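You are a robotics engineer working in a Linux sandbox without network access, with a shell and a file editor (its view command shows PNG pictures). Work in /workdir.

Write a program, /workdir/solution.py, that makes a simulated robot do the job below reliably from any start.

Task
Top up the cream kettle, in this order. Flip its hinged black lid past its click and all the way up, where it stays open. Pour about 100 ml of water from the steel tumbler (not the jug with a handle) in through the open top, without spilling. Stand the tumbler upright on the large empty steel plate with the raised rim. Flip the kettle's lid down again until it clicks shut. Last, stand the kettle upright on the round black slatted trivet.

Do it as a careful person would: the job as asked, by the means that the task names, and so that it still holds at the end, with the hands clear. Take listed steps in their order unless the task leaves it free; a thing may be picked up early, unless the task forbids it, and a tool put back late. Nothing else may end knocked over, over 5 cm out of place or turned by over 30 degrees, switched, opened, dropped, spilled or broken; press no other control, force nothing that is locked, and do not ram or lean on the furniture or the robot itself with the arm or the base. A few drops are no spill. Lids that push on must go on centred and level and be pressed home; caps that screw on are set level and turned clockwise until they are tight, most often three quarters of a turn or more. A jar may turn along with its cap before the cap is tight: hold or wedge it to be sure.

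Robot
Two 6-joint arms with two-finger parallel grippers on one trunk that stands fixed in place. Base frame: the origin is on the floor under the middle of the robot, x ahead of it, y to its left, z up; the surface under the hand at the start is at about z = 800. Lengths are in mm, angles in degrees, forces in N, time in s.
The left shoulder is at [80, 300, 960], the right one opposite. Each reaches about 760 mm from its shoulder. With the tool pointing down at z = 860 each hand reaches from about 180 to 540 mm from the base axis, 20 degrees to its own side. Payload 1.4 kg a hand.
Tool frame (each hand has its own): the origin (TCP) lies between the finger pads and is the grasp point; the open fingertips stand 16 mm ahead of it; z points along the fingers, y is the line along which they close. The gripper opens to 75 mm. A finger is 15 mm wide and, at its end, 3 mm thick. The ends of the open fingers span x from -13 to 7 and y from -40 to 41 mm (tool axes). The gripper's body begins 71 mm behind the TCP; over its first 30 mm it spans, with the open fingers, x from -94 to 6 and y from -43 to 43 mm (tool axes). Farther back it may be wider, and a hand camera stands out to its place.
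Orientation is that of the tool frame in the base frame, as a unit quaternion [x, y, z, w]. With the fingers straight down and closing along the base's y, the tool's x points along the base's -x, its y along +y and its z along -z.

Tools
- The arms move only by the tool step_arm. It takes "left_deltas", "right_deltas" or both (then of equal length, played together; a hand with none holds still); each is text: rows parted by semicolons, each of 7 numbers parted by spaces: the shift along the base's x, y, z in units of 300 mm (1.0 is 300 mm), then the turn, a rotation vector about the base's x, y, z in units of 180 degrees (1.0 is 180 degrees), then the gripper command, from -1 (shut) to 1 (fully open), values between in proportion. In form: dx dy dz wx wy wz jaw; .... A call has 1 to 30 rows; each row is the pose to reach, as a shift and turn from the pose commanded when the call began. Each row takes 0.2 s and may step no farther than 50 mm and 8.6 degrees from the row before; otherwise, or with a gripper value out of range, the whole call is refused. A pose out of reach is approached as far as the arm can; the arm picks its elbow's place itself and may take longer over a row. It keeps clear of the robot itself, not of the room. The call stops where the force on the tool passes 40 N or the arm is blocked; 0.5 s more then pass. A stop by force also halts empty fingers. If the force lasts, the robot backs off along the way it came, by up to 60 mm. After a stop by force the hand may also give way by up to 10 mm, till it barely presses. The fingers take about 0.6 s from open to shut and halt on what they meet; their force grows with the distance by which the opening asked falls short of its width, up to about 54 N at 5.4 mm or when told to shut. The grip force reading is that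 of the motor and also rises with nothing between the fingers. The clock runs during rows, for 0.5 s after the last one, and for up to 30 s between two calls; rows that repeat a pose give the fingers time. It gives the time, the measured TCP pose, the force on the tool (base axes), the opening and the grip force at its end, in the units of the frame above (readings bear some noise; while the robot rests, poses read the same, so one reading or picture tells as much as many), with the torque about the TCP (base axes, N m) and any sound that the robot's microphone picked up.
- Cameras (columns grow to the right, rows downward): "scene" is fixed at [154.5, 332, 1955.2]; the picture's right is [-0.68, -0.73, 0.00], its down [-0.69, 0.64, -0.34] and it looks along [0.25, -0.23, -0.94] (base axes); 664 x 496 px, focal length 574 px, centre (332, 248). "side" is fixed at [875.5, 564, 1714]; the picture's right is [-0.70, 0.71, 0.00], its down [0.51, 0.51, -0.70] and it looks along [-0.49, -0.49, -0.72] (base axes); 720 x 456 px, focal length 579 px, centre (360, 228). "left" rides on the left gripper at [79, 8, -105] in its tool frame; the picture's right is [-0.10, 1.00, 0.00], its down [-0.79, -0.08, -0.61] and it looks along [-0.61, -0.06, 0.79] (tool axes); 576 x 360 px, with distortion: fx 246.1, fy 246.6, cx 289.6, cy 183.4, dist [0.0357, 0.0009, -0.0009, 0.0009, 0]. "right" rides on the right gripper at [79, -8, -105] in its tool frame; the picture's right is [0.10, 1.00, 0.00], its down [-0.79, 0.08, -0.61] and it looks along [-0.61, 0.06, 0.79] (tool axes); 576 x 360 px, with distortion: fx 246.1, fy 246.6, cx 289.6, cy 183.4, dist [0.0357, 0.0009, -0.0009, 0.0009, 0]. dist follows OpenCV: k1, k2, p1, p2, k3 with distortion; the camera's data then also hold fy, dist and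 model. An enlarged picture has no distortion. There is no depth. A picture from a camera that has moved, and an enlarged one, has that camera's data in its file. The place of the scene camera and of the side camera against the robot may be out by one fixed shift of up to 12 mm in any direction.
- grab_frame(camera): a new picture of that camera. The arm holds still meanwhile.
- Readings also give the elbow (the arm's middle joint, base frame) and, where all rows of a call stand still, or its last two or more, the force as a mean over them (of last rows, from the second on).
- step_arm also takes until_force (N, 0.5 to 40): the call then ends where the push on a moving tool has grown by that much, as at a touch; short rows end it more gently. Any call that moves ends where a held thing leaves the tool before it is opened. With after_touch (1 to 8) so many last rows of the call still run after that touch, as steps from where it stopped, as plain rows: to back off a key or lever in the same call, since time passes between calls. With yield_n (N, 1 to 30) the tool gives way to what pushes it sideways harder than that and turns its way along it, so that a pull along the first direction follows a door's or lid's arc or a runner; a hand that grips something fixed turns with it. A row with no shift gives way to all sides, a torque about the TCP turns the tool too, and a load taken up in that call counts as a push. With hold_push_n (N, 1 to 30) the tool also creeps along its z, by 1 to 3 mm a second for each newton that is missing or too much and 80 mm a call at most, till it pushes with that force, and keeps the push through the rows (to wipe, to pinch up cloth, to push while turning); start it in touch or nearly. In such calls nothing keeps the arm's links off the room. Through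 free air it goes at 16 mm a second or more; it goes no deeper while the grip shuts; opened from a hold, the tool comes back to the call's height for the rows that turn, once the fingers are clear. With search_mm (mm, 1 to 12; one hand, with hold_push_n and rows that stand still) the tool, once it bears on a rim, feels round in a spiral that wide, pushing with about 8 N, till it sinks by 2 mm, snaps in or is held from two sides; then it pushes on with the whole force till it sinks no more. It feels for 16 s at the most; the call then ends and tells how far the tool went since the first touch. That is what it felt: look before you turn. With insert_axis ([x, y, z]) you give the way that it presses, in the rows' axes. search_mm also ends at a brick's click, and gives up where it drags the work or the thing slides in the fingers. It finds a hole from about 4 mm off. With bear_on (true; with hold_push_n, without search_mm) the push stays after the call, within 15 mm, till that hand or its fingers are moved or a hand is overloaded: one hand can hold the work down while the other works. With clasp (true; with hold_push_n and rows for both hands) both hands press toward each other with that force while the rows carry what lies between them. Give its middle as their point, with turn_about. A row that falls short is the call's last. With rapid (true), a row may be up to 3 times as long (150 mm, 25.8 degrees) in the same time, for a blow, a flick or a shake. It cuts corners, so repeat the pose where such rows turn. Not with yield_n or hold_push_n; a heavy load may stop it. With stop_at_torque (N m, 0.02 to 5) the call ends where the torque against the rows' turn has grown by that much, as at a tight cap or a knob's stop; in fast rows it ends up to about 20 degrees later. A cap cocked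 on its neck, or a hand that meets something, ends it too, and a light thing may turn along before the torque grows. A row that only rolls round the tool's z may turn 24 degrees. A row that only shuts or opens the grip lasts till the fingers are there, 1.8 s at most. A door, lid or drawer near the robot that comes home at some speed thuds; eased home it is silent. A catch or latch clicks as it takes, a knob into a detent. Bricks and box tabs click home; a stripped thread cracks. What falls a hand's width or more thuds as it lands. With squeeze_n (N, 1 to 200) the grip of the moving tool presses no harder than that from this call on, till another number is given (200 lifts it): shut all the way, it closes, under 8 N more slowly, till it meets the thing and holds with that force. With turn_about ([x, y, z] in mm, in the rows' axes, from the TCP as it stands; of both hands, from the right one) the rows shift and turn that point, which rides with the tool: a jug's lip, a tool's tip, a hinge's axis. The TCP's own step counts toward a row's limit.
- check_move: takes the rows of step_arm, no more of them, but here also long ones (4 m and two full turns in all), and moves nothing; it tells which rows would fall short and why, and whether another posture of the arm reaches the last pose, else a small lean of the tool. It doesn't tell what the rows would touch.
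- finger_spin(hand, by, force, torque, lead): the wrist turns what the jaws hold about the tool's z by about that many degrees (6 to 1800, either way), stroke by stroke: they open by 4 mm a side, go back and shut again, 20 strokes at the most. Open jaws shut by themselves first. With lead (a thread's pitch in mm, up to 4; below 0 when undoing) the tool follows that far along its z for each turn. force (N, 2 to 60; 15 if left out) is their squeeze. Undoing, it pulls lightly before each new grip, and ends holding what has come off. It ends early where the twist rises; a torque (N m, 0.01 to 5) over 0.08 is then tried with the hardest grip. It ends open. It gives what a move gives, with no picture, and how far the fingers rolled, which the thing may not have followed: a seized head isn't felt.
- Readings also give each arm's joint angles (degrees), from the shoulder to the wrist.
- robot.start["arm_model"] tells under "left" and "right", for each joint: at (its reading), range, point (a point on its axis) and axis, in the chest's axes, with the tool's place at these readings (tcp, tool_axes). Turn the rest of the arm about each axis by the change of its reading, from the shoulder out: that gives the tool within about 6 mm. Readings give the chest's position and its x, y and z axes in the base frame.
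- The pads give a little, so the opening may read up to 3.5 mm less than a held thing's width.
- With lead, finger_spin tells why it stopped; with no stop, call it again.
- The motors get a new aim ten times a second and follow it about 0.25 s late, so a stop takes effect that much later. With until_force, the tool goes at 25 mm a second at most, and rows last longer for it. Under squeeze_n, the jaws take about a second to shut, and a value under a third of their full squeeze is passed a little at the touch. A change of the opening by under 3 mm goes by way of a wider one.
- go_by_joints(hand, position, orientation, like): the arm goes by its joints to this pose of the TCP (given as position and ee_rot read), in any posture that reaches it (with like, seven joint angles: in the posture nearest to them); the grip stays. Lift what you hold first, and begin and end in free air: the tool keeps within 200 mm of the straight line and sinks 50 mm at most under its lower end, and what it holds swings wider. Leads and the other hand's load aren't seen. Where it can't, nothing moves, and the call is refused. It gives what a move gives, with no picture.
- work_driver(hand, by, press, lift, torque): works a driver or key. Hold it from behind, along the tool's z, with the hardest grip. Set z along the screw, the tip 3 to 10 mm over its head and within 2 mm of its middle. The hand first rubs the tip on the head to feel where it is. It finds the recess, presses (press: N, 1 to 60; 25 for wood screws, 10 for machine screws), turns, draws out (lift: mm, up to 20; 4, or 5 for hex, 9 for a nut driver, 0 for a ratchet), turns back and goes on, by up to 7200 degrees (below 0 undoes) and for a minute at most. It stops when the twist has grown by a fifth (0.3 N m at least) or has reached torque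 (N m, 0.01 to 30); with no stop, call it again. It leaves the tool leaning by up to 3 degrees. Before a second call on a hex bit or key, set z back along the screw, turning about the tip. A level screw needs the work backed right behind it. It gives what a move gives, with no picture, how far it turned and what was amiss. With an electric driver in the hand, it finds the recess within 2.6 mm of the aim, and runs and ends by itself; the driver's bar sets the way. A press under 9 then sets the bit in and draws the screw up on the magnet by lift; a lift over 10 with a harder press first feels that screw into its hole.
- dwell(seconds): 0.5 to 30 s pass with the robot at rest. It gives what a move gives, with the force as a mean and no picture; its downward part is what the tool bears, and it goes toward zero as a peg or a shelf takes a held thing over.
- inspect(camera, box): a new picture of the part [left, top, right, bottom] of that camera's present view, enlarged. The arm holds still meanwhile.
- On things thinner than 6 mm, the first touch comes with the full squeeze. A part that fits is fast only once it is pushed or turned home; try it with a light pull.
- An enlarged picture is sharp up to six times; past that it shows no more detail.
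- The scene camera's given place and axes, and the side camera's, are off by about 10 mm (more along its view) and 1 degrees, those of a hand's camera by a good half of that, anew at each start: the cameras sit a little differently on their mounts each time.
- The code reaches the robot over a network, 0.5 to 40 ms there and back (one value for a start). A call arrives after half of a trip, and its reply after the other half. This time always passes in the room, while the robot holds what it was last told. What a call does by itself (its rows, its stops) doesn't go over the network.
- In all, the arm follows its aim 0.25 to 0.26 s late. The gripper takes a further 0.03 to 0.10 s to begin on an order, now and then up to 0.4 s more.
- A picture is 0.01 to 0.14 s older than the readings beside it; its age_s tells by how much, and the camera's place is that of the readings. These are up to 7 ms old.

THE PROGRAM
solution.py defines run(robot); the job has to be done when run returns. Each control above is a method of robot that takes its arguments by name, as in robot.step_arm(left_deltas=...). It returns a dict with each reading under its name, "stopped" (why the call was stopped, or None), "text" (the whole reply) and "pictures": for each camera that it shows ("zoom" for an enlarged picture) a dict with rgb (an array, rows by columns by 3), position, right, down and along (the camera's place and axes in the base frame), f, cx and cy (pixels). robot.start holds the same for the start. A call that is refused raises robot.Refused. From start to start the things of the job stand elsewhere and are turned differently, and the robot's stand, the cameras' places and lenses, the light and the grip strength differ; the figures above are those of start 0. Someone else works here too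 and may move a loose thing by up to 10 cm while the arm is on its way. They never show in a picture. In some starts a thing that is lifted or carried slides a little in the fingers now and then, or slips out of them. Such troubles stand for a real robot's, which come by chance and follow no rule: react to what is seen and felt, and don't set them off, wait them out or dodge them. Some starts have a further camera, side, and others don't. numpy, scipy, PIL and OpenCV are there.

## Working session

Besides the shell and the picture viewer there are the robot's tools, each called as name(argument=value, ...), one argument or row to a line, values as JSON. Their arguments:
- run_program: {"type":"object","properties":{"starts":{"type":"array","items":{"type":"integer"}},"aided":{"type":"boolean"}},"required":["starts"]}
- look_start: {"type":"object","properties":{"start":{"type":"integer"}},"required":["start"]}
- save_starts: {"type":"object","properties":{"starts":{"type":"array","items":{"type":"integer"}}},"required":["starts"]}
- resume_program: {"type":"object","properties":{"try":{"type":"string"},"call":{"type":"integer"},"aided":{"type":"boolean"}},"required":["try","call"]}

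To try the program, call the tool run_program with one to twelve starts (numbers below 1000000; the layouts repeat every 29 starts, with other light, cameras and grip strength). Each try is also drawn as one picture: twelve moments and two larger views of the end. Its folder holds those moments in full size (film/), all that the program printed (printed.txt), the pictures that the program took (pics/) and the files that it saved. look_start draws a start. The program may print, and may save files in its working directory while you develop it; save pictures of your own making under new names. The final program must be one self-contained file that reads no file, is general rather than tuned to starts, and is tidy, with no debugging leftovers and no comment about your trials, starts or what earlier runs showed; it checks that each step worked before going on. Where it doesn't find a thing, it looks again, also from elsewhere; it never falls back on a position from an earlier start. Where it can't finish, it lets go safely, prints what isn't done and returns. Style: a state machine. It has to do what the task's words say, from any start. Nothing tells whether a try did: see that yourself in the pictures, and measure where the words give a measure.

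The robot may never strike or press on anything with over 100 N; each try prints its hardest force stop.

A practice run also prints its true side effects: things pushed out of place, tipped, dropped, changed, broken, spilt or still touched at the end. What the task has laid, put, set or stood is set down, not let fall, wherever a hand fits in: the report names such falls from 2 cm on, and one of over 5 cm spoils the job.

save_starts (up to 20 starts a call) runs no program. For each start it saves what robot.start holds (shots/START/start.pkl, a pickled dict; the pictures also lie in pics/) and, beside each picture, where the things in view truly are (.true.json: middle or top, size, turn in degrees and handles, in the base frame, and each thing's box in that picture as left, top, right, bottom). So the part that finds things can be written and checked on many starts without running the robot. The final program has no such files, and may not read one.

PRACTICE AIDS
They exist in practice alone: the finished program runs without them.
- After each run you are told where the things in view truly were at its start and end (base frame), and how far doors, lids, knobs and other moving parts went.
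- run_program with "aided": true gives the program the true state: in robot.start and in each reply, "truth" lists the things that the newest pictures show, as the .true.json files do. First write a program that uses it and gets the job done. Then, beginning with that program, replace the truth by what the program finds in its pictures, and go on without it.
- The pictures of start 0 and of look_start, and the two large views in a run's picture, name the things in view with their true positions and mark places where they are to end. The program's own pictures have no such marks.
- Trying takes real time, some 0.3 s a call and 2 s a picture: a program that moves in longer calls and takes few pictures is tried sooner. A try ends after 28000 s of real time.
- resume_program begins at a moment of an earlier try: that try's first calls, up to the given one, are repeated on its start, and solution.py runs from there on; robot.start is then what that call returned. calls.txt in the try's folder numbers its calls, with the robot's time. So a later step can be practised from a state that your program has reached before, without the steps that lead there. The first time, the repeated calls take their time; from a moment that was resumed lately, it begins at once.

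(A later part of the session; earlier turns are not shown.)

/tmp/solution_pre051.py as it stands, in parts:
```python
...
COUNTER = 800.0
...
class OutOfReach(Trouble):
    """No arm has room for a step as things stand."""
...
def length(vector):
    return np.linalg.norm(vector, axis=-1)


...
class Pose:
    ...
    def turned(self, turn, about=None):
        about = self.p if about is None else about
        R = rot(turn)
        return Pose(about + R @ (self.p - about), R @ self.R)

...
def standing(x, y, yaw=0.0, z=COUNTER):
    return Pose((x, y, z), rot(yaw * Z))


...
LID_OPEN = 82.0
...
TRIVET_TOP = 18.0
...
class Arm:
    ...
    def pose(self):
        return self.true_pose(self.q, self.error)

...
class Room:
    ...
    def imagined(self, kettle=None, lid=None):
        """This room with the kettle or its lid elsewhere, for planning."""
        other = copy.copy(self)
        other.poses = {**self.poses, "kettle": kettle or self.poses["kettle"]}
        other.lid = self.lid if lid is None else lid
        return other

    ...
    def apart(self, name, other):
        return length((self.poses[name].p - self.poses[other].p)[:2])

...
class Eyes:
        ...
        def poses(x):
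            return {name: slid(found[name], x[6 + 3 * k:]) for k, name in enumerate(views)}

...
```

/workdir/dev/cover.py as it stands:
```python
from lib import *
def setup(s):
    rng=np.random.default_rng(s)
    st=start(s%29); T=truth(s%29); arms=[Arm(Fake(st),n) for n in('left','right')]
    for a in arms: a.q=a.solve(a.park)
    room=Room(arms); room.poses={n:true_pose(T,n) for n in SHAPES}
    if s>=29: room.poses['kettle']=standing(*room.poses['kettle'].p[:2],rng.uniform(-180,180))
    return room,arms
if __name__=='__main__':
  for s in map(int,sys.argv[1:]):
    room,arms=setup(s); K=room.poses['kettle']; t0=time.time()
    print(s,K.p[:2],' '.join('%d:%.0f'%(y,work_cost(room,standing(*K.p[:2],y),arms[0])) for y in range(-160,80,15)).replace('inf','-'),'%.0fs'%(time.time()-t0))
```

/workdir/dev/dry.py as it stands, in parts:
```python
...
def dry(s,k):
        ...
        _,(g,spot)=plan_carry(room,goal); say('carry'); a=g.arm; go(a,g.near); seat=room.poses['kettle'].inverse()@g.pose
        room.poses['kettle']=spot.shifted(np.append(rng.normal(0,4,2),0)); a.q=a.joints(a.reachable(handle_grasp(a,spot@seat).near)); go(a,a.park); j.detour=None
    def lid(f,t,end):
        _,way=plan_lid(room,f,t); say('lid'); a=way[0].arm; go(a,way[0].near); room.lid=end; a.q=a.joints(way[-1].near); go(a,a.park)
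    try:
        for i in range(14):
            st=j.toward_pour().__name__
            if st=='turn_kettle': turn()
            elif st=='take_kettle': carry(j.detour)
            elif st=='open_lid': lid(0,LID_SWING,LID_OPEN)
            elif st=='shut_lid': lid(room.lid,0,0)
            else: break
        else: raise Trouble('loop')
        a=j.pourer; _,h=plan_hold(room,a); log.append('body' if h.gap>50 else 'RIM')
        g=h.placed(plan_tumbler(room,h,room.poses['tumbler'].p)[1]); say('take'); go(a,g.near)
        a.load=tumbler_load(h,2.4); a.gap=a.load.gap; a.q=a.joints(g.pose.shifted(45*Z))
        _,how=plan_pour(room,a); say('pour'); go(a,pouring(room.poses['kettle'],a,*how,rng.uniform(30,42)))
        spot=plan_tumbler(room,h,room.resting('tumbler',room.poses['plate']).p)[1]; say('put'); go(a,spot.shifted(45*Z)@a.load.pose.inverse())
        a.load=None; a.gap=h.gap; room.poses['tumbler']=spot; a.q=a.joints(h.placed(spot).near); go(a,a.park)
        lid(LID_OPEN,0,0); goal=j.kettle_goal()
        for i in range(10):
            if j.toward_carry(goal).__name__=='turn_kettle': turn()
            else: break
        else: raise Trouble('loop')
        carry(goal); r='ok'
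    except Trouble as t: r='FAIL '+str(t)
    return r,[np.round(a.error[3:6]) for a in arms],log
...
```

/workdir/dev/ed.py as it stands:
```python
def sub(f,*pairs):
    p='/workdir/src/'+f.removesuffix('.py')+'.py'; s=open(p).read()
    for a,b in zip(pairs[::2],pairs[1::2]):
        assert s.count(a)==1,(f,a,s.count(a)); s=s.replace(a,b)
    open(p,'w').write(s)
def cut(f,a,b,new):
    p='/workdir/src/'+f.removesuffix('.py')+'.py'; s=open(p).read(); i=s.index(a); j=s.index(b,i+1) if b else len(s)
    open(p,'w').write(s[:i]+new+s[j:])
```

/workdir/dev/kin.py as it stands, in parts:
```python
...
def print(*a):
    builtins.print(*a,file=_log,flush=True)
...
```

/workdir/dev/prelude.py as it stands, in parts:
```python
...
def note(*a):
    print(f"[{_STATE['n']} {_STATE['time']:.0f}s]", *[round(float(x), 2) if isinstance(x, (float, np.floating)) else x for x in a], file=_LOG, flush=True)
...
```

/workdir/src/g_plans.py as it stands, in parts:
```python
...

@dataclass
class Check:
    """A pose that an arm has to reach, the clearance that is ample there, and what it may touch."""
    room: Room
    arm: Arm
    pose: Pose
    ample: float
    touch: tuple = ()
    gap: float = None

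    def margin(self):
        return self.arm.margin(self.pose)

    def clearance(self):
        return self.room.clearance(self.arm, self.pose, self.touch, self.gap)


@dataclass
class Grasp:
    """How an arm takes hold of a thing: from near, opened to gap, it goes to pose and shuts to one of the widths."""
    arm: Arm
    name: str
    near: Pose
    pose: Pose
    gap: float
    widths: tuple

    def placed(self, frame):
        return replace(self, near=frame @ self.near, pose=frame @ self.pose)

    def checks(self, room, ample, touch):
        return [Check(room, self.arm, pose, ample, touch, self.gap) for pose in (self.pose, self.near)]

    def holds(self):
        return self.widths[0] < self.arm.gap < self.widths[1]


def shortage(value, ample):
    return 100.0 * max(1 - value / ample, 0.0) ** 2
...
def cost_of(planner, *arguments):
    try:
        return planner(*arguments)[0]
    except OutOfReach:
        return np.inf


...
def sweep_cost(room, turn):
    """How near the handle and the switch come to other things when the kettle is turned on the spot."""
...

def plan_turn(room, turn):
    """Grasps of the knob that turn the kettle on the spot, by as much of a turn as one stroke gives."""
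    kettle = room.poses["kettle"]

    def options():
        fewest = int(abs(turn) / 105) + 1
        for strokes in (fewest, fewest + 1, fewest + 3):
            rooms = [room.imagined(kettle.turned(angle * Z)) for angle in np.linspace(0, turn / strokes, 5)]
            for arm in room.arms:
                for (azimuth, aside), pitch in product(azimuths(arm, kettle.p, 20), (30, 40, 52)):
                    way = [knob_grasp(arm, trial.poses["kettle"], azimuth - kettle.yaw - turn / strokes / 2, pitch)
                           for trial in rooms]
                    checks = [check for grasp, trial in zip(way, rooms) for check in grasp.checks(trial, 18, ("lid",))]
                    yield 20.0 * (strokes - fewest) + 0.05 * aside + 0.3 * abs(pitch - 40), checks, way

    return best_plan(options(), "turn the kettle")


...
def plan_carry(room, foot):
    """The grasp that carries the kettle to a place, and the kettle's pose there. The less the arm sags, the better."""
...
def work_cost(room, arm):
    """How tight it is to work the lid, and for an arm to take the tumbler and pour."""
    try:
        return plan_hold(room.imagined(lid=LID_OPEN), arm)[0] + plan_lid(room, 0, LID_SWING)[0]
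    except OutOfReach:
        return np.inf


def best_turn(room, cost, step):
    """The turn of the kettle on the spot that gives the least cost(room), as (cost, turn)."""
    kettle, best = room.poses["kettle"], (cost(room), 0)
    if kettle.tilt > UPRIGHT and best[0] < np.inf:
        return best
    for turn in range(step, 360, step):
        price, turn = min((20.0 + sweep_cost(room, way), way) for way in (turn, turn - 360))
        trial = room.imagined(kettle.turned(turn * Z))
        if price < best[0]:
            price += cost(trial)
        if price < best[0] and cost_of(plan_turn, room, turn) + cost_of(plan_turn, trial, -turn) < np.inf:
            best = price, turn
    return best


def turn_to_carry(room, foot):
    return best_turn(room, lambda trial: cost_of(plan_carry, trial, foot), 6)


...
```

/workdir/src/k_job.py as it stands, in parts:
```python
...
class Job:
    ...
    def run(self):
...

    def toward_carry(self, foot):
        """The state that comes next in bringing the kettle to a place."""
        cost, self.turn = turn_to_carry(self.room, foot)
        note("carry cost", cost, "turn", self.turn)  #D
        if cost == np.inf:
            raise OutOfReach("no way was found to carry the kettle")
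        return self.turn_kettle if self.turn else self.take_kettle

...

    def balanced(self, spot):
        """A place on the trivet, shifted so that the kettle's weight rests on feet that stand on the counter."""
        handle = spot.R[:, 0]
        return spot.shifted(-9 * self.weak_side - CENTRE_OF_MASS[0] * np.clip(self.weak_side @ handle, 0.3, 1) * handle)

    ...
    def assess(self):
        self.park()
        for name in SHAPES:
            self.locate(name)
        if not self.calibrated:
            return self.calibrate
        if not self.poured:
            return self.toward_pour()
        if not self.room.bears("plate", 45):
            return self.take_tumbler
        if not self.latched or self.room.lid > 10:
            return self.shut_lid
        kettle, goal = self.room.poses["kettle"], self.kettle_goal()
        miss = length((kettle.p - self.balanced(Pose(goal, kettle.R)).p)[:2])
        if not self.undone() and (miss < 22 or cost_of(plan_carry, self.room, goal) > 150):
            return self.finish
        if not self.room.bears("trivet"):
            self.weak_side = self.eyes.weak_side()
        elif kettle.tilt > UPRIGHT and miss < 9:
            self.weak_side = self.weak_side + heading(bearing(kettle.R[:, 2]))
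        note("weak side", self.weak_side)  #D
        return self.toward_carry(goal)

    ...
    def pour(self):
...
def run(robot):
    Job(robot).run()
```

run_program(
  starts=[2900,2901,2902,2903,2904,2905,2906,2907,2908,2910],
)

```text
start 2900: the program ran to its end; ended at 405 s after 191 calls; force stops 0; side effects: none; picture: runs/051_start2900/film.png
truly, at the start (base frame, mm): kettle lid middle [506.0, -30.0, 999.0], turned to -0.0 degrees (shut 0.0, open 82.0); steel tumbler middle [428.0, 131.0, 848.0], turned 92.0 degrees; kettle middle [478.0, -33.0, 898.0], turned -173.0 degrees; rimmed steel plate middle [440.0, 374.0, 811.0], turned 173.0 degrees; trivet middle [457.0, -292.0, 809.0], turned 58.0 degrees; kettle switch middle [443.0, 61.0, 822.0], turned to -0.0 degrees (shut 0.0, open 14.0); kitchen scale tare button middle [629.0, -370.0, 819.0], slid to -0.0 (shut 0.0, open 2.0); spoon middle [632.0, 245.0, 809.0], turned -88.0 degrees; noodle saucepan middle [699.0, 332.0, 846.0], turned -87.0 degrees; kitchen scale middle [715.0, -315.0, 809.0], turned -90.0 degrees; school tiffin box lid middle [685.0, 75.0, 852.0], turned -90.0 degrees; school tiffin box middle [685.0, 75.0, 828.0], turned -90.0 degrees; fork middle [748.0, 215.0, 811.0], turned -90.0 degrees; checked dish cloth middle [714.0, -107.0, 802.0], its own corners [[610.0, -5.0, 804.0], [612.0, -211.0, 801.0], [819.0, -207.0, 801.0], [815.0, -5.0, 801.0]], 100% lying open; masala cup middle [805.0, 275.0, 811.0], turned -90.0 degrees; batter pot middle [700.0, 610.0, 846.0], turned -90.0 degrees
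truly, at the end (base frame, mm): kettle lid middle [454.0, -284.0, 1017.0], turned to -0.0 degrees (shut 0.0, open 82.0); steel tumbler middle [443.0, 382.0, 852.0], turned 128.0 degrees; kettle middle [460.0, -311.0, 916.0], turned -77.0 degrees; rimmed steel plate middle [440.0, 374.0, 811.0], turned 173.0 degrees; trivet middle [457.0, -292.0, 809.0], turned 58.0 degrees; kettle switch middle [372.0, -357.0, 840.0], turned to 0.0 degrees (shut 0.0, open 14.0)
truly, parts that move: kettle lid turns from 0 (shut) to 82 (open) degrees: -0 at the start, -0 to 82 on the way, -0 at the end; kettle switch turns from 0 (shut) to 14 (open) degrees: -0 at the start, -0 to -0 on the way, 0 at the end; kitchen scale tare button slides from 0 (shut) to 2 (open) mm: -0 at the start, -0 to -0 on the way, -0 at the end; blender speed dial turns from 0 (shut) to 120 (open) degrees: 0 at the start, 0 to 0 on the way, 0 at the end; left grocery cupboard door turns from 0 (shut) to 108 (open) degrees: 0 at the start, 0 to 0 on the way, 0 at the end
About 96 ml have been poured.
The kettle is topped up and stands on the trivet; the tumbler stands on the plate.

start 2901: the program ran to its end; ended at 513 s after 238 calls; force stops 0; side effects: none; picture: runs/051_start2901/film.png
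truly, at the start (base frame, mm): kettle lid middle [621.0, -83.0, 999.0], turned to -0.0 degrees (shut 0.0, open 82.0); steel tumbler middle [572.0, 65.0, 848.0], turned 28.0 degrees; kettle middle [620.0, -111.0, 898.0], turned -90.0 degrees; rimmed steel plate middle [543.0, 335.0, 811.0], turned 174.0 degrees; trivet middle [580.0, -310.0, 809.0], turned -90.0 degrees; kettle switch middle [523.0, -135.0, 822.0], turned to -0.0 degrees (shut 0.0, open 14.0); kitchen scale tare button middle [729.0, -370.0, 819.0], slid to -0.0 (shut 0.0, open 2.0); spoon middle [732.0, 245.0, 809.0], turned -88.0 degrees; noodle saucepan middle [799.0, 332.0, 846.0], turned -87.0 degrees; kitchen scale middle [815.0, -315.0, 809.0], turned -90.0 degrees; school tiffin box lid middle [785.0, 75.0, 852.0], turned -90.0 degrees
truly, at the end (base frame, mm): kettle lid middle [582.0, -306.0, 1017.0], turned to -0.0 degrees (shut 0.0, open 82.0); steel tumbler middle [542.0, 336.0, 852.0], turned 49.0 degrees; kettle middle [592.0, -331.0, 916.0], turned -67.0 degrees; rimmed steel plate middle [543.0, 335.0, 811.0], turned 174.0 degrees; trivet middle [580.0, -310.0, 809.0], turned -90.0 degrees; kettle switch middle [513.0, -392.0, 840.0], turned to 0.0 degrees (shut 0.0, open 14.0)
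truly, parts that move: kettle lid turns from 0 (shut) to 82 (open) degrees: -0 at the start, -0 to 82 on the way, -0 at the end; kettle switch turns from 0 (shut) to 14 (open) degrees: -0 at the start, -0 to -0 on the way, 0 at the end; kitchen scale tare button slides from 0 (shut) to 2 (open) mm: -0 at the start, -0 to -0 on the way, -0 at the end; blender speed dial turns from 0 (shut) to 120 (open) degrees: 0 at the start, 0 to 0 on the way, 0 at the end
About 97 ml have been poured.
The kettle is topped up and stands on the trivet; the tumbler stands on the plate.

start 2902: the program ran to its end; ended at 398 s after 188 calls; force stops 0; side effects: none; picture: runs/051_start2902/film.png
truly, at the start (base frame, mm): kettle lid middle [468.0, -46.0, 999.0], turned to -0.0 degrees (shut 0.0, open 82.0); steel tumbler middle [394.0, 165.0, 848.0], turned -7.0 degrees; kettle middle [440.0, -51.0, 898.0], turned -169.0 degrees; rimmed steel plate middle [446.0, 374.0, 811.0], turned 106.0 degrees; trivet middle [499.0, -282.0, 809.0], turned -91.0 degrees; kitchen scale tare button middle [629.0, -320.0, 819.0], slid to -0.0 (shut 0.0, open 2.0); spoon middle [632.0, 295.0, 809.0], turned -88.0 degrees; kettle switch middle [398.0, 39.0, 822.0], turned to -0.0 degrees (shut 0.0, open 14.0); noodle saucepan middle [699.0, 382.0, 846.0], turned -87.0 degrees; kitchen scale middle [715.0, -265.0, 809.0], turned -90.0 degrees; school tiffin box lid middle [685.0, 125.0, 852.0], turned -90.0 degrees; school tiffin box middle [685.0, 125.0, 828.0], turned -90.0 degrees; fork middle [748.0, 265.0, 811.0], turned -90.0 degrees; checked dish cloth middle [714.0, -57.0, 802.0], its own corners [[610.0, 45.0, 804.0], [612.0, -161.0, 801.0], [819.0, -157.0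, 801.0], [815.0, 45.0, 801.0]], 100% lying open; masala cup middle [805.0, 325.0, 811.0], turned -90.0 degrees
truly, at the end (base frame, mm): kettle lid middle [498.0, -274.0, 1017.0], turned to -0.0 degrees (shut 0.0, open 82.0); steel tumbler middle [444.0, 376.0, 852.0], turned 17.0 degrees; kettle middle [506.0, -301.0, 916.0], turned -71.0 degrees; rimmed steel plate middle [446.0, 374.0, 811.0], turned 106.0 degrees; trivet middle [499.0, -282.0, 809.0], turned -91.0 degrees; kettle switch middle [423.0, -355.0, 840.0], turned to 0.0 degrees (shut 0.0, open 14.0)
truly, parts that move: kettle lid turns from 0 (shut) to 82 (open) degrees: -0 at the start, -0 to 82 on the way, -0 at the end; kitchen scale tare button slides from 0 (shut) to 2 (open) mm: -0 at the start, -0 to -0 on the way, -0 at the end; kettle switch turns from 0 (shut) to 14 (open) degrees: -0 at the start, -0 to -0 on the way, 0 at the end; blender speed dial turns from 0 (shut) to 120 (open) degrees: 0 at the start, 0 to 0 on the way, 0 at the end; left grocery cupboard door turns from 0 (shut) to 108 (open) degrees: 0 at the start, 0 to 0 on the way, 0 at the end
About 110 ml have been poured.
The kettle is topped up and stands on the trivet; the tumbler stands on the plate.

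start 2903: the program ran to its end; ended at 403 s after 187 calls; force stops 0; side effects: none; picture: runs/051_start2903/film.png
truly, at the start (base frame, mm): kettle lid middle [540.0, 58.0, 999.0], turned to -0.0 degrees (shut 0.0, open 82.0); steel tumbler middle [507.0, 206.0, 848.0], turned -96.0 degrees; kettle middle [512.0, 54.0, 898.0], turned -172.0 degrees; rimmed steel plate middle [504.0, 445.0, 811.0], turned -1.0 degrees; trivet middle [527.0, -187.0, 809.0], turned 3.0 degrees; kettle switch middle [474.0, 146.0, 822.0], turned to -0.0 degrees (shut 0.0, open 14.0); kitchen scale tare button middle [679.0, -270.0, 819.0], slid to -0.0 (shut 0.0, open 2.0); spoon middle [682.0, 345.0, 809.0], turned -88.0 degrees; school tiffin box lid middle [735.0, 175.0, 852.0], turned -90.0 degrees; school tiffin box middle [735.0, 175.0, 828.0], turned -90.0 degrees; kitchen scale middle [765.0, -215.0, 809.0], turned -90.0 degrees; noodle saucepan middle [749.0, 432.0, 846.0], turned -87.0 degrees; fork middle [798.0, 315.0, 811.0], turned -90.0 degrees
truly, at the end (base frame, mm): kettle lid middle [524.0, -183.0, 1017.0], turned to -0.0 degrees (shut 0.0, open 82.0); steel tumbler middle [503.0, 443.0, 852.0], turned -70.0 degrees; kettle middle [538.0, -207.0, 916.0], turned -58.0 degrees; rimmed steel plate middle [504.0, 445.0, 811.0], turned -1.0 degrees; trivet middle [527.0, -187.0, 809.0], turned 3.0 degrees; kettle switch middle [469.0, -279.0, 840.0], turned to 0.0 degrees (shut 0.0, open 14.0)
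truly, parts that move: kettle lid turns from 0 (shut) to 82 (open) degrees: -0 at the start, -0 to 82 on the way, -0 at the end; kettle switch turns from 0 (shut) to 14 (open) degrees: -0 at the start, -0 to -0 on the way, 0 at the end; kitchen scale tare button slides from 0 (shut) to 2 (open) mm: -0 at the start, -0 to -0 on the way, -0 at the end; blender speed dial turns from 0 (shut) to 120 (open) degrees: 0 at the start, 0 to 0 on the way, 0 at the end; left grocery cupboard door turns from 0 (shut) to 108 (open) degrees: 0 at the start, 0 to 0 on the way, 0 at the end
About 100 ml have been poured.
The kettle is topped up and stands on the trivet; the tumbler stands on the plate.

start 2904: the program ran to its end; ended at 396 s after 188 calls; force stops 0; side effects: none; picture: runs/051_start2904/film.png
truly, at the start (base frame, mm): kettle lid middle [498.0, -42.0, 999.0], turned to -0.0 degrees (shut 0.0, open 82.0); steel tumbler middle [506.0, 196.0, 848.0], turned 99.0 degrees; kettle middle [526.0, -38.0, 898.0], turned 8.0 degrees; rimmed steel plate middle [547.0, 420.0, 811.0], turned -92.0 degrees; trivet middle [559.0, -300.0, 809.0], turned 95.0 degrees; kitchen scale tare button middle [729.0, -320.0, 819.0], slid to -0.0 (shut 0.0, open 2.0); spoon middle [732.0, 295.0, 809.0], turned -88.0 degrees; noodle saucepan middle [799.0, 382.0, 846.0], turned -87.0 degrees; kitchen scale middle [815.0, -265.0, 809.0], turned -90.0 degrees; school tiffin box lid middle [785.0, 125.0, 852.0], turned -90.0 degrees; school tiffin box middle [785.0, 125.0, 828.0], turned -90.0 degrees
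truly, at the end (base frame, mm): kettle lid middle [556.0, -294.0, 1017.0], turned to -0.0 degrees (shut 0.0, open 82.0); steel tumbler middle [545.0, 421.0, 852.0], turned 126.0 degrees; kettle middle [529.0, -302.0, 916.0], turned -163.0 degrees; rimmed steel plate middle [547.0, 420.0, 811.0], turned -92.0 degrees; trivet middle [559.0, -300.0, 809.0], turned 95.0 degrees; kettle switch middle [477.0, -217.0, 840.0], turned to 0.0 degrees (shut 0.0, open 14.0)
truly, parts that move: kettle lid turns from 0 (shut) to 82 (open) degrees: -0 at the start, -0 to 82 on the way, -0 at the end; kitchen scale tare button slides from 0 (shut) to 2 (open) mm: -0 at the start, -0 to -0 on the way, -0 at the end; kettle switch turns from 0 (shut) to 14 (open) degrees: -0 at the start, -0 to -0 on the way, 0 at the end; left grocery cupboard door turns from 0 (shut) to 108 (open) degrees: 0 at the start, 0 to 0 on the way, 0 at the end; blender speed dial turns from 0 (shut) to 120 (open) degrees: 0 at the start, 0 to 0 on the way, 0 at the end
About 102 ml have been poured.
The kettle is topped up and stands on the trivet; the tumbler stands on the plate.

start 2905: the program ran to its end; ended at 519 s after 239 calls; force stops 0; side effects: none; picture: runs/051_start2905/film.png
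truly, at the start (base frame, mm): kettle lid middle [549.0, -128.0, 999.0], turned to -0.0 degrees (shut 0.0, open 82.0); steel tumbler middle [496.0, 65.0, 848.0], turned -20.0 degrees; kettle middle [521.0, -124.0, 898.0], turned 172.0 degrees; rimmed steel plate middle [499.0, 311.0, 811.0], turned 7.0 degrees; trivet middle [487.0, -334.0, 809.0], turned 89.0 degrees; kitchen scale tare button middle [679.0, -370.0, 819.0], slid to -0.0 (shut 0.0, open 2.0); kettle switch middle [510.0, -25.0, 822.0], turned to -0.0 degrees (shut 0.0, open 14.0); spoon middle [682.0, 245.0, 809.0], turned -88.0 degrees; noodle saucepan middle [749.0, 332.0, 846.0], turned -87.0 degrees; kitchen scale middle [765.0, -315.0, 809.0], turned -90.0 degrees; school tiffin box lid middle [735.0, 75.0, 852.0], turned -90.0 degrees; school tiffin box middle [735.0, 75.0, 828.0], turned -90.0 degrees; fork middle [798.0, 215.0, 811.0], turned -90.0 degrees; checked dish cloth middle [764.0, -107.0, 802.0], its own corners [[660.0, -5.0, 804.0], [662.0, -211.0, 801.0], [869.0, -207.0, 801.0], [865.0, -5.0, 801.0]], 100% lying open
truly, at the end (base frame, mm): kettle lid middle [485.0, -327.0, 1017.0], turned to -0.0 degrees (shut 0.0, open 82.0); steel tumbler middle [498.0, 310.0, 852.0], turned 5.0 degrees; kettle middle [490.0, -355.0, 916.0], turned -78.0 degrees; rimmed steel plate middle [499.0, 311.0, 811.0], turned 6.0 degrees; trivet middle [487.0, -334.0, 809.0], turned 89.0 degrees; kettle switch middle [400.0, -398.0, 840.0], turned to 0.0 degrees (shut 0.0, open 14.0)
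truly, parts that move: kettle lid turns from 0 (shut) to 82 (open) degrees: -0 at the start, -0 to 82 on the way, -0 at the end; kitchen scale tare button slides from 0 (shut) to 2 (open) mm: -0 at the start, -0 to -0 on the way, -0 at the end; kettle switch turns from 0 (shut) to 14 (open) degrees: -0 at the start, -0 to -0 on the way, 0 at the end; blender speed dial turns from 0 (shut) to 120 (open) degrees: 0 at the start, 0 to 0 on the way, 0 at the end
About 100 ml have been poured.
The kettle is topped up and stands on the trivet; the tumbler stands on the plate.

start 2906: the program ran to its end; ended at 345 s after 174 calls; force stops 0; side effects: none; picture: runs/051_start2906/film.png
truly, at the start (base frame, mm): kettle lid middle [571.0, -33.0, 999.0], turned to -0.0 degrees (shut 0.0, open 82.0); steel tumbler middle [519.0, 120.0, 848.0], turned 111.0 degrees; kettle middle [570.0, -61.0, 898.0], turned -90.0 degrees; rimmed steel plate middle [511.0, 318.0, 811.0], turned 78.0 degrees; trivet middle [519.0, -293.0, 809.0], turned -3.0 degrees; kettle switch middle [473.0, -85.0, 822.0], turned to -0.0 degrees (shut 0.0, open 14.0); kitchen scale tare button middle [679.0, -320.0, 819.0], slid to -0.0 (shut 0.0, open 2.0); spoon middle [682.0, 295.0, 809.0], turned -88.0 degrees; noodle saucepan middle [749.0, 382.0, 846.0], turned -87.0 degrees; kitchen scale middle [765.0, -265.0, 809.0], turned -90.0 degrees; school tiffin box lid middle [735.0, 125.0, 852.0], turned -90.0 degrees; school tiffin box middle [735.0, 125.0, 828.0], turned -90.0 degrees; fork middle [798.0, 265.0, 811.0], turned -90.0 degrees; checked dish cloth middle [764.0, -57.0, 802.0], its own corners [[660.0, 45.0, 804.0], [662.0, -161.0, 801.0], [869.0, -157.0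, 801.0], [865.0, 45.0, 801.0]], 100% lying open
truly, at the end (base frame, mm): kettle lid middle [514.0, -268.0, 1017.0], turned to -0.0 degrees (shut 0.0, open 82.0); steel tumbler middle [507.0, 317.0, 852.0], turned 136.0 degrees; kettle middle [521.0, -295.0, 916.0], turned -76.0 degrees; rimmed steel plate middle [511.0, 319.0, 811.0], turned 78.0 degrees; trivet middle [519.0, -293.0, 809.0], turned -3.0 degrees; kettle switch middle [433.0, -342.0, 840.0], turned to 0.0 degrees (shut 0.0, open 14.0)
truly, parts that move: kettle lid turns from 0 (shut) to 82 (open) degrees: -0 at the start, -0 to 82 on the way, -0 at the end; kettle switch turns from 0 (shut) to 14 (open) degrees: -0 at the start, -0 to -0 on the way, 0 at the end; kitchen scale tare button slides from 0 (shut) to 2 (open) mm: -0 at the start, -0 to -0 on the way, -0 at the end; blender speed dial turns from 0 (shut) to 120 (open) degrees: 0 at the start, 0 to 0 on the way, 0 at the end
About 106 ml have been poured.
The kettle is topped up and stands on the trivet; the tumbler stands on the plate.

start 2907: the program ran to its end; ended at 336 s after 167 calls; force stops 0; side effects: none; picture: runs/051_start2907/film.png
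truly, at the start (base frame, mm): kettle lid middle [549.0, -31.0, 999.0], turned to -0.0 degrees (shut 0.0, open 82.0); steel tumbler middle [462.0, 162.0, 848.0], turned 112.0 degrees; kettle middle [552.0, -59.0, 898.0], turned -84.0 degrees; rimmed steel plate middle [513.0, 368.0, 811.0], turned 101.0 degrees; trivet middle [485.0, -288.0, 809.0], turned 177.0 degrees; kettle switch middle [458.0, -94.0, 822.0], turned to -0.0 degrees (shut 0.0, open 14.0); kitchen scale tare button middle [679.0, -370.0, 819.0], slid to -0.0 (shut 0.0, open 2.0); spoon middle [682.0, 245.0, 809.0], turned -88.0 degrees; noodle saucepan middle [749.0, 332.0, 846.0], turned -87.0 degrees; kitchen scale middle [765.0, -315.0, 809.0], turned -90.0 degrees; school tiffin box lid middle [735.0, 75.0, 852.0], turned -90.0 degrees; school tiffin box middle [735.0, 75.0, 828.0], turned -90.0 degrees; fork middle [798.0, 215.0, 811.0], turned -90.0 degrees; checked dish cloth middle [764.0, -107.0, 802.0], its own corners [[660.0, -5.0, 804.0], [662.0, -211.0, 801.0], [869.0, -207.0, 801.0], [865.0, -5.0, 801.0]], 100% lying open
truly, at the end (base frame, mm): kettle lid middle [484.0, -281.0, 1017.0], turned to -0.0 degrees (shut 0.0, open 82.0); steel tumbler middle [513.0, 370.0, 852.0], turned 137.0 degrees; kettle middle [492.0, -308.0, 916.0], turned -72.0 degrees; rimmed steel plate middle [513.0, 368.0, 811.0], turned 101.0 degrees; trivet middle [485.0, -288.0, 809.0], turned 177.0 degrees; kettle switch middle [408.0, -361.0, 840.0], turned to 0.0 degrees (shut 0.0, open 14.0)
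truly, parts that move: kettle lid turns from 0 (shut) to 82 (open) degrees: -0 at the start, -0 to 82 on the way, -0 at the end; kettle switch turns from 0 (shut) to 14 (open) degrees: -0 at the start, -0 to -0 on the way, 0 at the end; kitchen scale tare button slides from 0 (shut) to 2 (open) mm: -0 at the start, -0 to -0 on the way, -0 at the end; blender speed dial turns from 0 (shut) to 120 (open) degrees: 0 at the start, 0 to 0 on the way, 0 at the end; left grocery cupboard door turns from 0 (shut) to 108 (open) degrees: 0 at the start, 0 to 0 on the way, 0 at the end
About 104 ml have been poured.
The kettle is topped up and stands on the trivet; the tumbler stands on the plate.

start 2908: the program ran to its end; ended at 471 s after 209 calls; force stops 0; side effects: none; picture: runs/051_start2908/film.png
truly, at the start (base frame, mm): kettle lid middle [515.0, -101.0, 999.0], turned to -0.0 degrees (shut 0.0, open 82.0); steel tumbler middle [520.0, 111.0, 848.0], turned -91.0 degrees; kettle middle [524.0, -74.0, 898.0], turned 72.0 degrees; rimmed steel plate middle [467.0, 322.0, 811.0], turned 0.0 degrees; trivet middle [470.0, -345.0, 809.0], turned -5.0 degrees; kitchen scale tare button middle [679.0, -370.0, 819.0], slid to -0.0 (shut 0.0, open 2.0); spoon middle [682.0, 245.0, 809.0], turned -88.0 degrees; kettle switch middle [623.0, -80.0, 822.0], turned to -0.0 degrees (shut 0.0, open 14.0); noodle saucepan middle [749.0, 332.0, 846.0], turned -87.0 degrees; kitchen scale middle [765.0, -315.0, 809.0], turned -90.0 degrees; school tiffin box lid middle [735.0, 75.0, 852.0], turned -90.0 degrees; school tiffin box middle [735.0, 75.0, 828.0], turned -90.0 degrees; checked dish cloth middle [764.0, -107.0, 802.0], its own corners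 [[660.0, -5.0, 804.0], [662.0, -211.0, 801.0], [869.0, -207.0, 801.0], [865.0, -5.0, 801.0]], 100% lying open; fork middle [798.0, 215.0, 811.0], turned -90.0 degrees
truly, at the end (base frame, mm): kettle lid middle [478.0, -320.0, 1017.0], turned to -0.0 degrees (shut 0.0, open 82.0); steel tumbler middle [467.0, 320.0, 852.0], turned -66.0 degrees; kettle middle [481.0, -348.0, 916.0], turned -82.0 degrees; rimmed steel plate middle [467.0, 322.0, 811.0], turned 0.0 degrees; trivet middle [470.0, -345.0, 809.0], turned -5.0 degrees; kettle switch middle [389.0, -385.0, 840.0], turned to 0.0 degrees (shut 0.0, open 14.0)
truly, parts that move: kettle lid turns from 0 (shut) to 82 (open) degrees: -0 at the start, -0 to 82 on the way, -0 at the end; kitchen scale tare button slides from 0 (shut) to 2 (open) mm: -0 at the start, -0 to -0 on the way, -0 at the end; kettle switch turns from 0 (shut) to 14 (open) degrees: -0 at the start, -0 to -0 on the way, 0 at the end; blender speed dial turns from 0 (shut) to 120 (open) degrees: 0 at the start, 0 to 0 on the way, 0 at the end
About 100 ml have been poured.
The kettle is topped up and stands on the trivet; the tumbler stands on the plate.

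start 2910: the program ran to its end; ended at 514 s after 236 calls; force stops 0; side effects: none; picture: runs/051_start2910/film.png
truly, at the start (base frame, mm): kettle lid middle [621.0, -33.0, 999.0], turned to -0.0 degrees (shut 0.0, open 82.0); steel tumbler middle [495.0, 165.0, 848.0], turned -67.0 degrees; kettle middle [620.0, -61.0, 898.0], turned -90.0 degrees; rimmed steel plate middle [569.0, 346.0, 811.0], turned -93.0 degrees; trivet middle [541.0, -294.0, 809.0], turned -95.0 degrees; kettle switch middle [523.0, -85.0, 822.0], turned to -0.0 degrees (shut 0.0, open 14.0); kitchen scale tare button middle [729.0, -320.0, 819.0], slid to -0.0 (shut 0.0, open 2.0); spoon middle [732.0, 295.0, 809.0], turned -88.0 degrees; noodle saucepan middle [799.0, 382.0, 846.0], turned -87.0 degrees; school tiffin box lid middle [785.0, 125.0, 852.0], turned -90.0 degrees; kitchen scale middle [815.0, -265.0, 809.0], turned -90.0 degrees; school tiffin box middle [785.0, 125.0, 828.0], turned -90.0 degrees
truly, at the end (base frame, mm): kettle lid middle [535.0, -269.0, 1017.0], turned to -0.0 degrees (shut 0.0, open 82.0); steel tumbler middle [563.0, 346.0, 852.0], turned -37.0 degrees; kettle middle [542.0, -296.0, 916.0], turned -74.0 degrees; rimmed steel plate middle [569.0, 346.0, 811.0], turned -93.0 degrees; trivet middle [541.0, -294.0, 809.0], turned -95.0 degrees; kettle switch middle [456.0, -345.0, 840.0], turned to 0.0 degrees (shut 0.0, open 14.0)
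truly, parts that move: kettle lid turns from 0 (shut) to 82 (open) degrees: -0 at the start, -0 to 82 on the way, -0 at the end; kettle switch turns from 0 (shut) to 14 (open) degrees: -0 at the start, -0 to -0 on the way, 0 at the end; kitchen scale tare button slides from 0 (shut) to 2 (open) mm: -0 at the start, -0 to -0 on the way, -0 at the end; blender speed dial turns from 0 (shut) to 120 (open) degrees: 0 at the start, 0 to 0 on the way, 0 at the end; left grocery cupboard door turns from 0 (shut) to 108 (open) degrees: 0 at the start, 0 to 0 on the way, 0 at the end
About 98 ml have been poured.
The kettle is topped up and stands on the trivet; the tumbler stands on the plate.
```

```bash
cd /workdir; cat /tmp/dryA.txt | cut -c1-330; dev/lg 051 "TROUBLE|levels|held water|tilted|regrip" 170
```

```text
10 0 ok [-3. -1. -2.] [-1. -1. -2.] turn-49/-48R m18 c19 | carryR m14 c20 | turn37/36R m33 c19 | lidR m24 c26 | body | takeL m24 c13 | pourL m16 c23 | putL m20 c15 | lidR m32 c24 | turn-46/-42R m31 c19 | carryR m10 c28 421s
1 0 ok [1. 1. 1.] [1. 0. 1.] turn-54/-54R m35 c19 | carryR m12 c20 | turn48/48R m43 c19 | lidR m25 c26 | body | takeL m15 c34 | pourL m12 c21 | putL m19 c14 | lidR m28 c24 | turn-56/-54R m41 c19 | carryR m9 c28 546s
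5 0 ok [-2. -2. -1.] [ 5.  0. -3.] turn-45/-42R m50 c19 | carryL m12 c20 | carryL m11 c20 | carryL m11 c20 | carryL m11 c20 | turn71/144R m41 c19 | turn70/72R m40 c20 | lidR m23 c25 | body | takeL m21 c22 | pourL m17 c22 | putL m24 c14 | lidR m27 c25 | turn48/48R m49 c26 | carryR m9 c20 2087s
## 051_start2900
[80 204s] levels [(64.5, 0.89), (28.5, 0.14), (22.0, 0.11), (89.5, 0.04)]
[100 244s] tilted tumbler [ 607.6 39.5 1018.9 -39. 67.2] 33.35 68.14 TRUE None
[102 246s] levels [(26.5, 0.75), (62.5, 0.26), (88.5, 0.1)]
[102 246s] held water 55.65 0.75 slide 0.61 sup 0.85
[116 271s] levels [(31.5, 0.8), (78.0, 0.18), (8.0, -0.19), (89.5, -0.21)]
## 051_start2901
[124 303s] levels [(65.0, 0.98), (22.0, 0.23), (29.5, 0.19), (8.0, 0.09)]
[146 349s] tilted tumbler [ 660.8 -40.9 1018.1 -44.7 66.7] 32.87 67.81 TRUE None
[148 351s] levels [(32.0, 0.79), (40.0, 0.47), (8.0, 0.33), (54.5, 0.21)]
[148 351s] held water 69.86 0.79 slide 0.82 sup 0.94
[163 377s] levels [(31.5, 0.99), (71.5, 0.54), (88.0, -0.05)]
## 051_start2902
[77 192s] levels [(64.5, 0.99), (21.0, 0.13), (26.5, 0.11), (8.0, 0.04)]
[97 232s] tilted tumbler [ 571.2 24. 1031.3 -43.8 68.5] 33.35 68.14 TRUE None
[99 234s] levels [(24.0, 0.86), (61.5, 0.32), (48.5, 0.31), (54.5, 0.29)]
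[99 234s] held water 49.51 0.86 slide 0.38 sup 0.9
[113 259s] levels [(26.0, 0.97), (71.0, 0.36), (14.5, 0.14), (87.0, -0.1)]
## 051_start2903
[76 194s] levels [(65.0, 0.91), (9.5, 0.18), (26.0, 0.15), (88.5, 0.09)]
[96 238s] tilted tumbler [ 620.9 152.5 1019.8 -28.7 66.6] 32.87 67.81 TRUE None
[98 241s] levels [(31.0, 0.8), (8.0, 0.28), (59.5, 0.28), (52.0, 0.27)]
[98 241s] held water 67.21 0.8 slide 0.17 sup 0.94
[112 266s] levels [(30.5, 0.9), (62.0, 0.22), (18.0, 0.07), (83.0, 0.02)]
## 051_start2904
[76 186s] levels [(65.0, 0.99), (11.0, 0.33), (23.0, 0.31), (89.5, -0.14)]
[97 227s] tilted tumbler [ 594.9 36.7 1020.7 -40. 67. ] 32.87 67.81 TRUE None
[99 230s] levels [(26.5, 0.77), (30.5, 0.76), (56.0, 0.35), (63.0, 0.32)]
[99 230s] held water 55.65 0.77 slide 0.4 sup 0.9
[113 255s] levels [(29.5, 0.99), (66.0, 0.5), (15.5, 0.17), (87.0, -0.14)]
## 051_start2905
[124 303s] levels [(65.0, 0.94), (11.5, 0.4), (22.5, 0.23), (74.5, 0.09)]
[144 344s] tilted tumbler [ 612.9 -19.6 1012.8 -42.4 66.7] 32.87 67.81 TRUE None
[146 347s] levels [(38.0, 0.69), (8.0, 0.5), (48.5, 0.49), (70.0, 0.17)]
[146 347s] held water 85.6 0.69 slide 3.4 sup 0.86
[148 353s] tilted tumbler [ 613.4 -20. 1019.6 -45.1 70.5] 32.87 71.5 TRUE None
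[150 356s] levels [(29.5, 0.74), (36.5, 0.47), (8.0, 0.45), (51.0, 0.22)]
[150 356s] held water 63.09 0.74 slide 4.1 sup 0.89
[164 380s] levels [(30.5, 0.91), (60.0, 0.24), (8.0, 0.17), (13.0, 0.04)]
## 051_start2906
[57 131s] levels [(65.0, 0.95), (8.5, 0.38), (27.0, 0.25), (46.5, -0.03)]
[78 175s] tilted tumbler [ 679.3 21.1 1014.7 -38.5 65.8] 32.87 67.81 TRUE None
[80 177s] levels [(32.5, 0.63), (20.0, 0.56), (26.0, 0.56), (8.0, 0.48)]
[80 177s] held water 71.07 0.63 slide 0.16 sup 0.94
[82 183s] tilted tumbler [ 681.2 20.2 1023.7 -39.6 67.5] 32.87 69.08 TRUE None
[84 186s] levels [(29.0, 0.78), (25.0, 0.74), (9.5, 0.34), (47.0, 0.29)]
[84 186s] held water 61.95 0.78 slide 0.18 sup 0.94
[98 210s] levels [(28.0, 0.92), (60.5, 0.31), (12.0, 0.05), (19.5, 0.05)]
## 051_start2907
[56 131s] levels [(65.0, 0.94), (9.0, 0.16), (21.5, 0.15), (30.5, 0.04)]
[76 173s] tilted tumbler [ 641.1 58.2 1019.2 -36. 67.1] 32.87 67.81 TRUE None
[78 176s] levels [(30.5, 0.78), (26.0, 0.73), (12.5, 0.33), (46.0, 0.29)]
[78 176s] held water 65.97 0.78 slide 0.9 sup 0.91
[92 200s] levels [(29.0, 0.97), (69.0, 0.38), (86.0, 0.01), (8.0, -0.22)]
## 051_start2908
[97 257s] levels [(65.0, 0.96), (11.0, 0.28), (25.5, 0.21), (85.5, -0.01)]
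[118 304s] tilted tumbler [ 631.6 -52.4 1021.7 -47.4 67. ] 32.87 67.81 TRUE None
[120 307s] levels [(31.0, 0.81), (41.5, 0.51), (8.0, 0.32), (55.5, 0.3)]
[120 307s] held water 67.22 0.81 slide 0.69 sup 0.96
[134 333s] levels [(30.5, 0.92), (62.0, 0.31), (19.0, 0.04), (11.5, 0.04)]
## 051_start2910
[125 302s] levels [(64.0, 0.99), (32.5, 0.25), (49.5, 0.17), (89.5, -0.01)]
[145 345s] tilted tumbler [ 631.9 45.1 1026.8 -38.4 67.7] 33.82 68.47 TRUE None
[147 347s] levels [(30.0, 0.8), (8.0, 0.32), (52.0, 0.27), (59.5, 0.26)]
[147 347s] held water 64.67 0.8 slide 0.27 sup 0.88
[161 372s] levels [(30.0, 1.0), (69.5, 0.56), (21.5, 0.33), (86.0, -0.04)]
```

```bash
cd /workdir/dev && pkill -f dry.py; ../dev/lg 051_start2905 "work cost|carry cost|=====|plan " | head -40; ../dev/lg 051 "work cost" ; (V=1 timeout 560 ./py -u dry.py 0 5 2>&1 | while read l; do echo "$(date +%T) $l"; done)
```

```text
## 051_start2905
[0 0s] ===== survey
[15 14s] ===== calibrate
[31 64s] ===== assess
[35 64s] work cost 134.18 turn 108 42.01 [511.8 -87.9 800. ]
[35 64s] carry cost 106.91 turn 48
[35 64s] ===== turn_kettle
[35 64s] plan turn the kettle right 0 margin 39 clear 23
[50 120s] ===== assess
[55 124s] carry cost 79.61 turn 0
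[55 124s] ===== take_kettle
[55 124s] plan carry the kettle right 80 margin 12 clear 20
[66 154s] ===== carry_kettle
[78 173s] ===== assess
[83 180s] work cost 65.14 turn 48 inf None
[83 180s] ===== turn_kettle
[83 180s] plan turn the kettle right 0 margin 41 clear 19
[98 234s] ===== assess
[103 238s] work cost 43.42 turn 0 inf None
[103 238s] ===== open_lid
[103 238s] plan swing the lid right 2 margin 29 clear 24
[118 298s] ===== assess
[123 303s] ===== take_tumbler
[124 303s] plan reach the tumbler's place left 5 margin 20 clear 20
[136 328s] ===== pour
[150 356s] ===== place_tumbler
[160 371s] ===== check_pour
[164 380s] ===== assess
[168 380s] ===== shut_lid
[168 380s] plan swing the lid right 1 margin 39 clear 25
[184 414s] ===== assess
[190 418s] carry cost 107.21 turn 48
[190 418s] ===== turn_kettle
[190 418s] plan turn the kettle right 0 margin 41 clear 26
[205 455s] ===== assess
[211 458s] carry cost 85.76 turn 0
[211 458s] ===== take_kettle
[211 458s] plan carry the kettle right 86 margin 14 clear 20
[222 488s] ===== carry_kettle
[234 508s] ===== assess
## 051_start2900
[39 77s] work cost 63.3 turn 84 inf None
[59 139s] work cost 38.17 turn 0 inf None
## 051_start2901
[35 64s] work cost 206.2 turn 0 59.37 [543.6 -80. 800. ]
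[83 178s] work cost 82.42 turn 48 59.61 [542. -84.4 800. ]
[103 237s] work cost 64.11 turn 0 inf None
## 051_start2902
[35 62s] work cost 90.1 turn 84 63.15 [445.6 -5.7 800. ]
[56 126s] work cost 64.88 turn 0 inf None
## 051_start2903
[35 64s] work cost 70.88 turn 96 inf None
[55 127s] work cost 45.3 turn 0 inf None
## 051_start2904
[35 60s] work cost 83.68 turn -84 58.52 [495.3 -2.4 800. ]
[55 122s] work cost 59.08 turn 0 inf None
## 051_start2905
[35 64s] work cost 134.18 turn 108 42.01 [511.8 -87.9 800. ]
[83 180s] work cost 65.14 turn 48 inf None
[103 238s] work cost 43.42 turn 0 inf None
## 051_start2906
[35 63s] work cost 70.46 turn 0 inf None
## 051_start2907
[35 63s] work cost 70.46 turn 0 inf None
## 051_start2908
[35 64s] work cost 117.72 turn 192 68.27 [466.3 -23.4 800. ]
[55 128s] work cost 99.37 turn 96 69.47 [510.9 -51.9 800. ]
[76 191s] work cost 72.68 turn 0 inf None
## 051_start2910
[35 61s] work cost 121.34 turn 0 49.01 [540.7 -29.9 800. ]
[84 177s] work cost 69.62 turn 48 inf None
[104 236s] work cost 45.9 turn 0 inf None
06:07:12 work cost 129.87561206219695 turn 108 44.53068917118816 [487.5 -88.7 800. ]
06:07:30 carry cost 123.58843023948697 turn -42
06:07:38 carry cost 101.24814707039378 turn 0
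06:09:25 work cost inf turn 0 44.29905221078854 [486.5 -92.6 800. ]
06:09:27 carry cost 90.61116544888161 turn 0
06:11:07 work cost inf turn 0 43.98100224888995 [485.8 -97.7 800. ]
06:11:09 carry cost 91.69600209464403 turn 0
```

```bash
cd /workdir/dev && cp -r ../src /tmp/src_051 && cat > /tmp/e2.py <<'EOF'
from ed import *
sub('g_plans',
'''def plan_turn(room, turn):''','''def freer_sweep(room, turn):
    """Of the two ways round to a turn the one with more room, as (cost, turn)."""
    return min((sweep_cost(room, way), way) for way in (turn % 360, turn % 360 - 360))


def plan_turn(room, turn):''',
'''        price, turn = min((20.0 + sweep_cost(room, way), way) for way in (turn, turn - 360))
        trial = room.imagined(kettle.turned(turn * Z))
        if price < best[0]:
            price += cost(trial)
''','''        price, turn = freer_sweep(room, turn)
        trial = room.imagined(kettle.turned(turn * Z))
        price += 20.0
        if price < best[0]:
            price += cost(trial)
''')
cut('g_plans','def turn_to_carry',None,'''@dataclass
class Detour:
    """Another place for the kettle, and how tight the work is there at each of some yaws."""
    foot: np.ndarray
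    work: dict

    @property
    def least_work(self):
        return min(self.work.values())

    def cost(self, room):
        """How tight it is to carry the kettle there, to turn it and to do the work."""
        try:
            cost, (_, spot) = plan_carry(room, self.foot)
        except OutOfReach:
            return np.inf
        return cost + min(work + freer_sweep(room.imagined(spot), yaw - spot.yaw)[0] for yaw, work in self.work.items())


def plan_detour(room, arm, most_work):
    """A free place for the kettle, a little nearer to an arm, where the work is less tight than so; or None."""
    kettle = room.poses["kettle"]
    front = min(pose.p[0] for name, pose in room.poses.items() if name != "tumbler")
    gaps = {"tumbler": 135, "plate": 230, "trivet": 200}
    detours = []
    for back, aside in product((0, 40, 80), (0, 40, 80)):
        foot = np.array([max(kettle.p[0] - back, front), kettle.p[1] + aside * arm.side, COUNTER])
        trials = {yaw: room.imagined(standing(*foot[:2], yaw)) for yaw in range(-120, 121, 30)}
        if length(foot - kettle.p) > 30 and all(trials[0].apart("kettle", name) > gap for name, gap in gaps.items()):
            detours.append(Detour(foot, {yaw: work_cost(trial, arm) for yaw, trial in trials.items()}))
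    for detour in sorted(detours, key=lambda option: option.least_work):
        note("detour", detour.foot, detour.least_work)  #D
        if detour.least_work < most_work and best_turn(room, detour.cost, 6)[0] < np.inf:
            return detour
    return None


''')
cut('k_job','    def toward_carry','    def balanced','''    def toward_carry(self, carry_cost):
        """The state that comes next in bringing the kettle to a place."""
        cost, self.turn = best_turn(self.room, carry_cost, 6)
        note("carry cost", cost, "turn", self.turn)  #D
        if cost == np.inf:
            raise OutOfReach("no way was found to carry the kettle")
        return self.turn_kettle if self.turn else self.take_kettle

    def toward_pour(self):
        """The state that comes next in getting ready to pour."""
        room, arm = self.room, self.pourer
        if room.lid > 10:
            if work_cost(room, arm) == np.inf:
                return self.shut_lid
            return self.take_tumbler if room.lid > LID_OPEN - 4 else self.open_lid
        if self.detour is None:
            cost, self.turn = best_turn(room, lambda trial: work_cost(trial, arm), 12)
            note("work cost", cost, "turn", self.turn)  #D
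            self.detour = plan_detour(room, arm, cost - 70) if cost > 100 else None
            if self.detour is None and cost == np.inf:
                raise OutOfReach("no way was found to pour into the kettle")
        if self.detour:
            return self.toward_carry(self.detour.cost)
        return self.turn_kettle if self.turn else self.open_lid

    def kettle_goal(self):
        return self.detour.foot if self.detour else self.room.poses["trivet"](TRIVET_TOP * Z)

''')
sub('k_job','return self.toward_carry(goal)','return self.toward_carry(lambda room: cost_of(plan_carry, room, goal))')
EOF
./py /tmp/e2.py; tail -5 ../src/g_plans.py; head -3 ../src/h_search.py; grep -n "detour" ../src/k_job.py
sed -i 's/carry(j.detour)/carry(j.detour.foot)/; s/j.toward_carry(goal)/j.toward_carry(lambda r: cost_of(plan_carry,r,goal))/' dry.py
cat > /tmp/prof.py <<'EOF'
from cover import *
import cProfile,pstats
room,arms=setup(5)
def f():
    for y in range(-120,121,60): print(work_cost(room.imagined(standing(490,-88,y)),arms[0]))
cProfile.run('f()','/tmp/p.out'); pstats.Stats('/tmp/p.out').sort_stats('cumtime').print_stats(18)
EOF
./py /tmp/prof.py | cut -c1-150 | grep -v "^$"
```

```text
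        if detour.least_work < most_work and best_turn(room, detour.cost, 6)[0] < np.inf:
            return detour
    return None


# ---------------------------------------------------------------- finding things

ROUND_PART = {**SHAPES, "kettle": kettle_body(0.0) + skin(circles([(0, 200), (58, 200), (0, 210)])),
19:        self.detour = None      # where the kettle is to stand for pouring, if it stands out of reach
200:        if self.detour is None:
203:            self.detour = plan_detour(room, arm, cost - 70) if cost > 100 else None
204:            if self.detour is None and cost == np.inf:
206:        if self.detour:
207:            return self.toward_carry(self.detour.cost)
211:        return self.detour.foot if self.detour else self.room.poses["trivet"](TRIVET_TOP * Z)
398:            here, there = dipped(kettle, -dip), self.balanced(there) if self.detour is None else there
401:            if miss < (6 + dip / 2 if self.detour is None else 20) and (dip or here.tilt < UPRIGHT):
417:        self.detour = None
430:        self.detour = None
75.05424845336302
61.81978134572572
inf
inf
inf
Thu Dec 24 06:13:18 2026    /tmp/p.out
         13883003 function calls (13872227 primitive calls) in 22.488 seconds
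   Ordered by: cumulative time
   List reduced from 159 to 18 due to restriction <18>
   ncalls  tottime  percall  cumtime  percall filename:lineno(function)
        1    0.000    0.000   22.504   22.504 {built-in method builtins.exec}
        1    0.000    0.000   22.504   22.504 <string>:1(<module>)
        1    0.000    0.000   22.504   22.504 /tmp/prof.py:4(f)
        5    0.000    0.000   22.503    4.501 /workdir/src/g_plans.py:278(work_cost)
       25    0.052    0.002   22.489    0.900 /workdir/src/g_plans.py:49(best_plan)
        5    0.000    0.000   21.970    4.394 /workdir/src/g_plans.py:205(plan_hold)
       22    0.005    0.000   21.967    0.998 /workdir/src/g_plans.py:69(cost_of)
       14    0.002    0.000   21.874    1.562 /workdir/src/g_plans.py:191(plan_pour)
     3162    0.016    0.000   11.218    0.004 /workdir/src/g_plans.py:21(clearance)
     3162    1.113    0.000   11.202    0.004 /workdir/src/f_room.py:51(clearance)
    31158    0.020    0.000    7.154    0.000 /workdir/src/g_plans.py:18(margin)
    31158    0.214    0.000    7.134    0.000 /workdir/src/e_arm.py:115(margin)
    40479    1.355    0.000    5.236    0.000 /workdir/src/e_arm.py:87(chain)
    31158    0.177    0.000    5.151    0.000 /workdir/src/e_arm.py:108(sag)
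     9654    0.010    0.000    4.595    0.000 {built-in method builtins.all}
    30044    0.017    0.000    4.589    0.000 /workdir/src/g_plans.py:52(<genexpr>)
     6324    0.133    0.000    4.187    0.001 /workdir/src/e_arm.py:126(balls)
```

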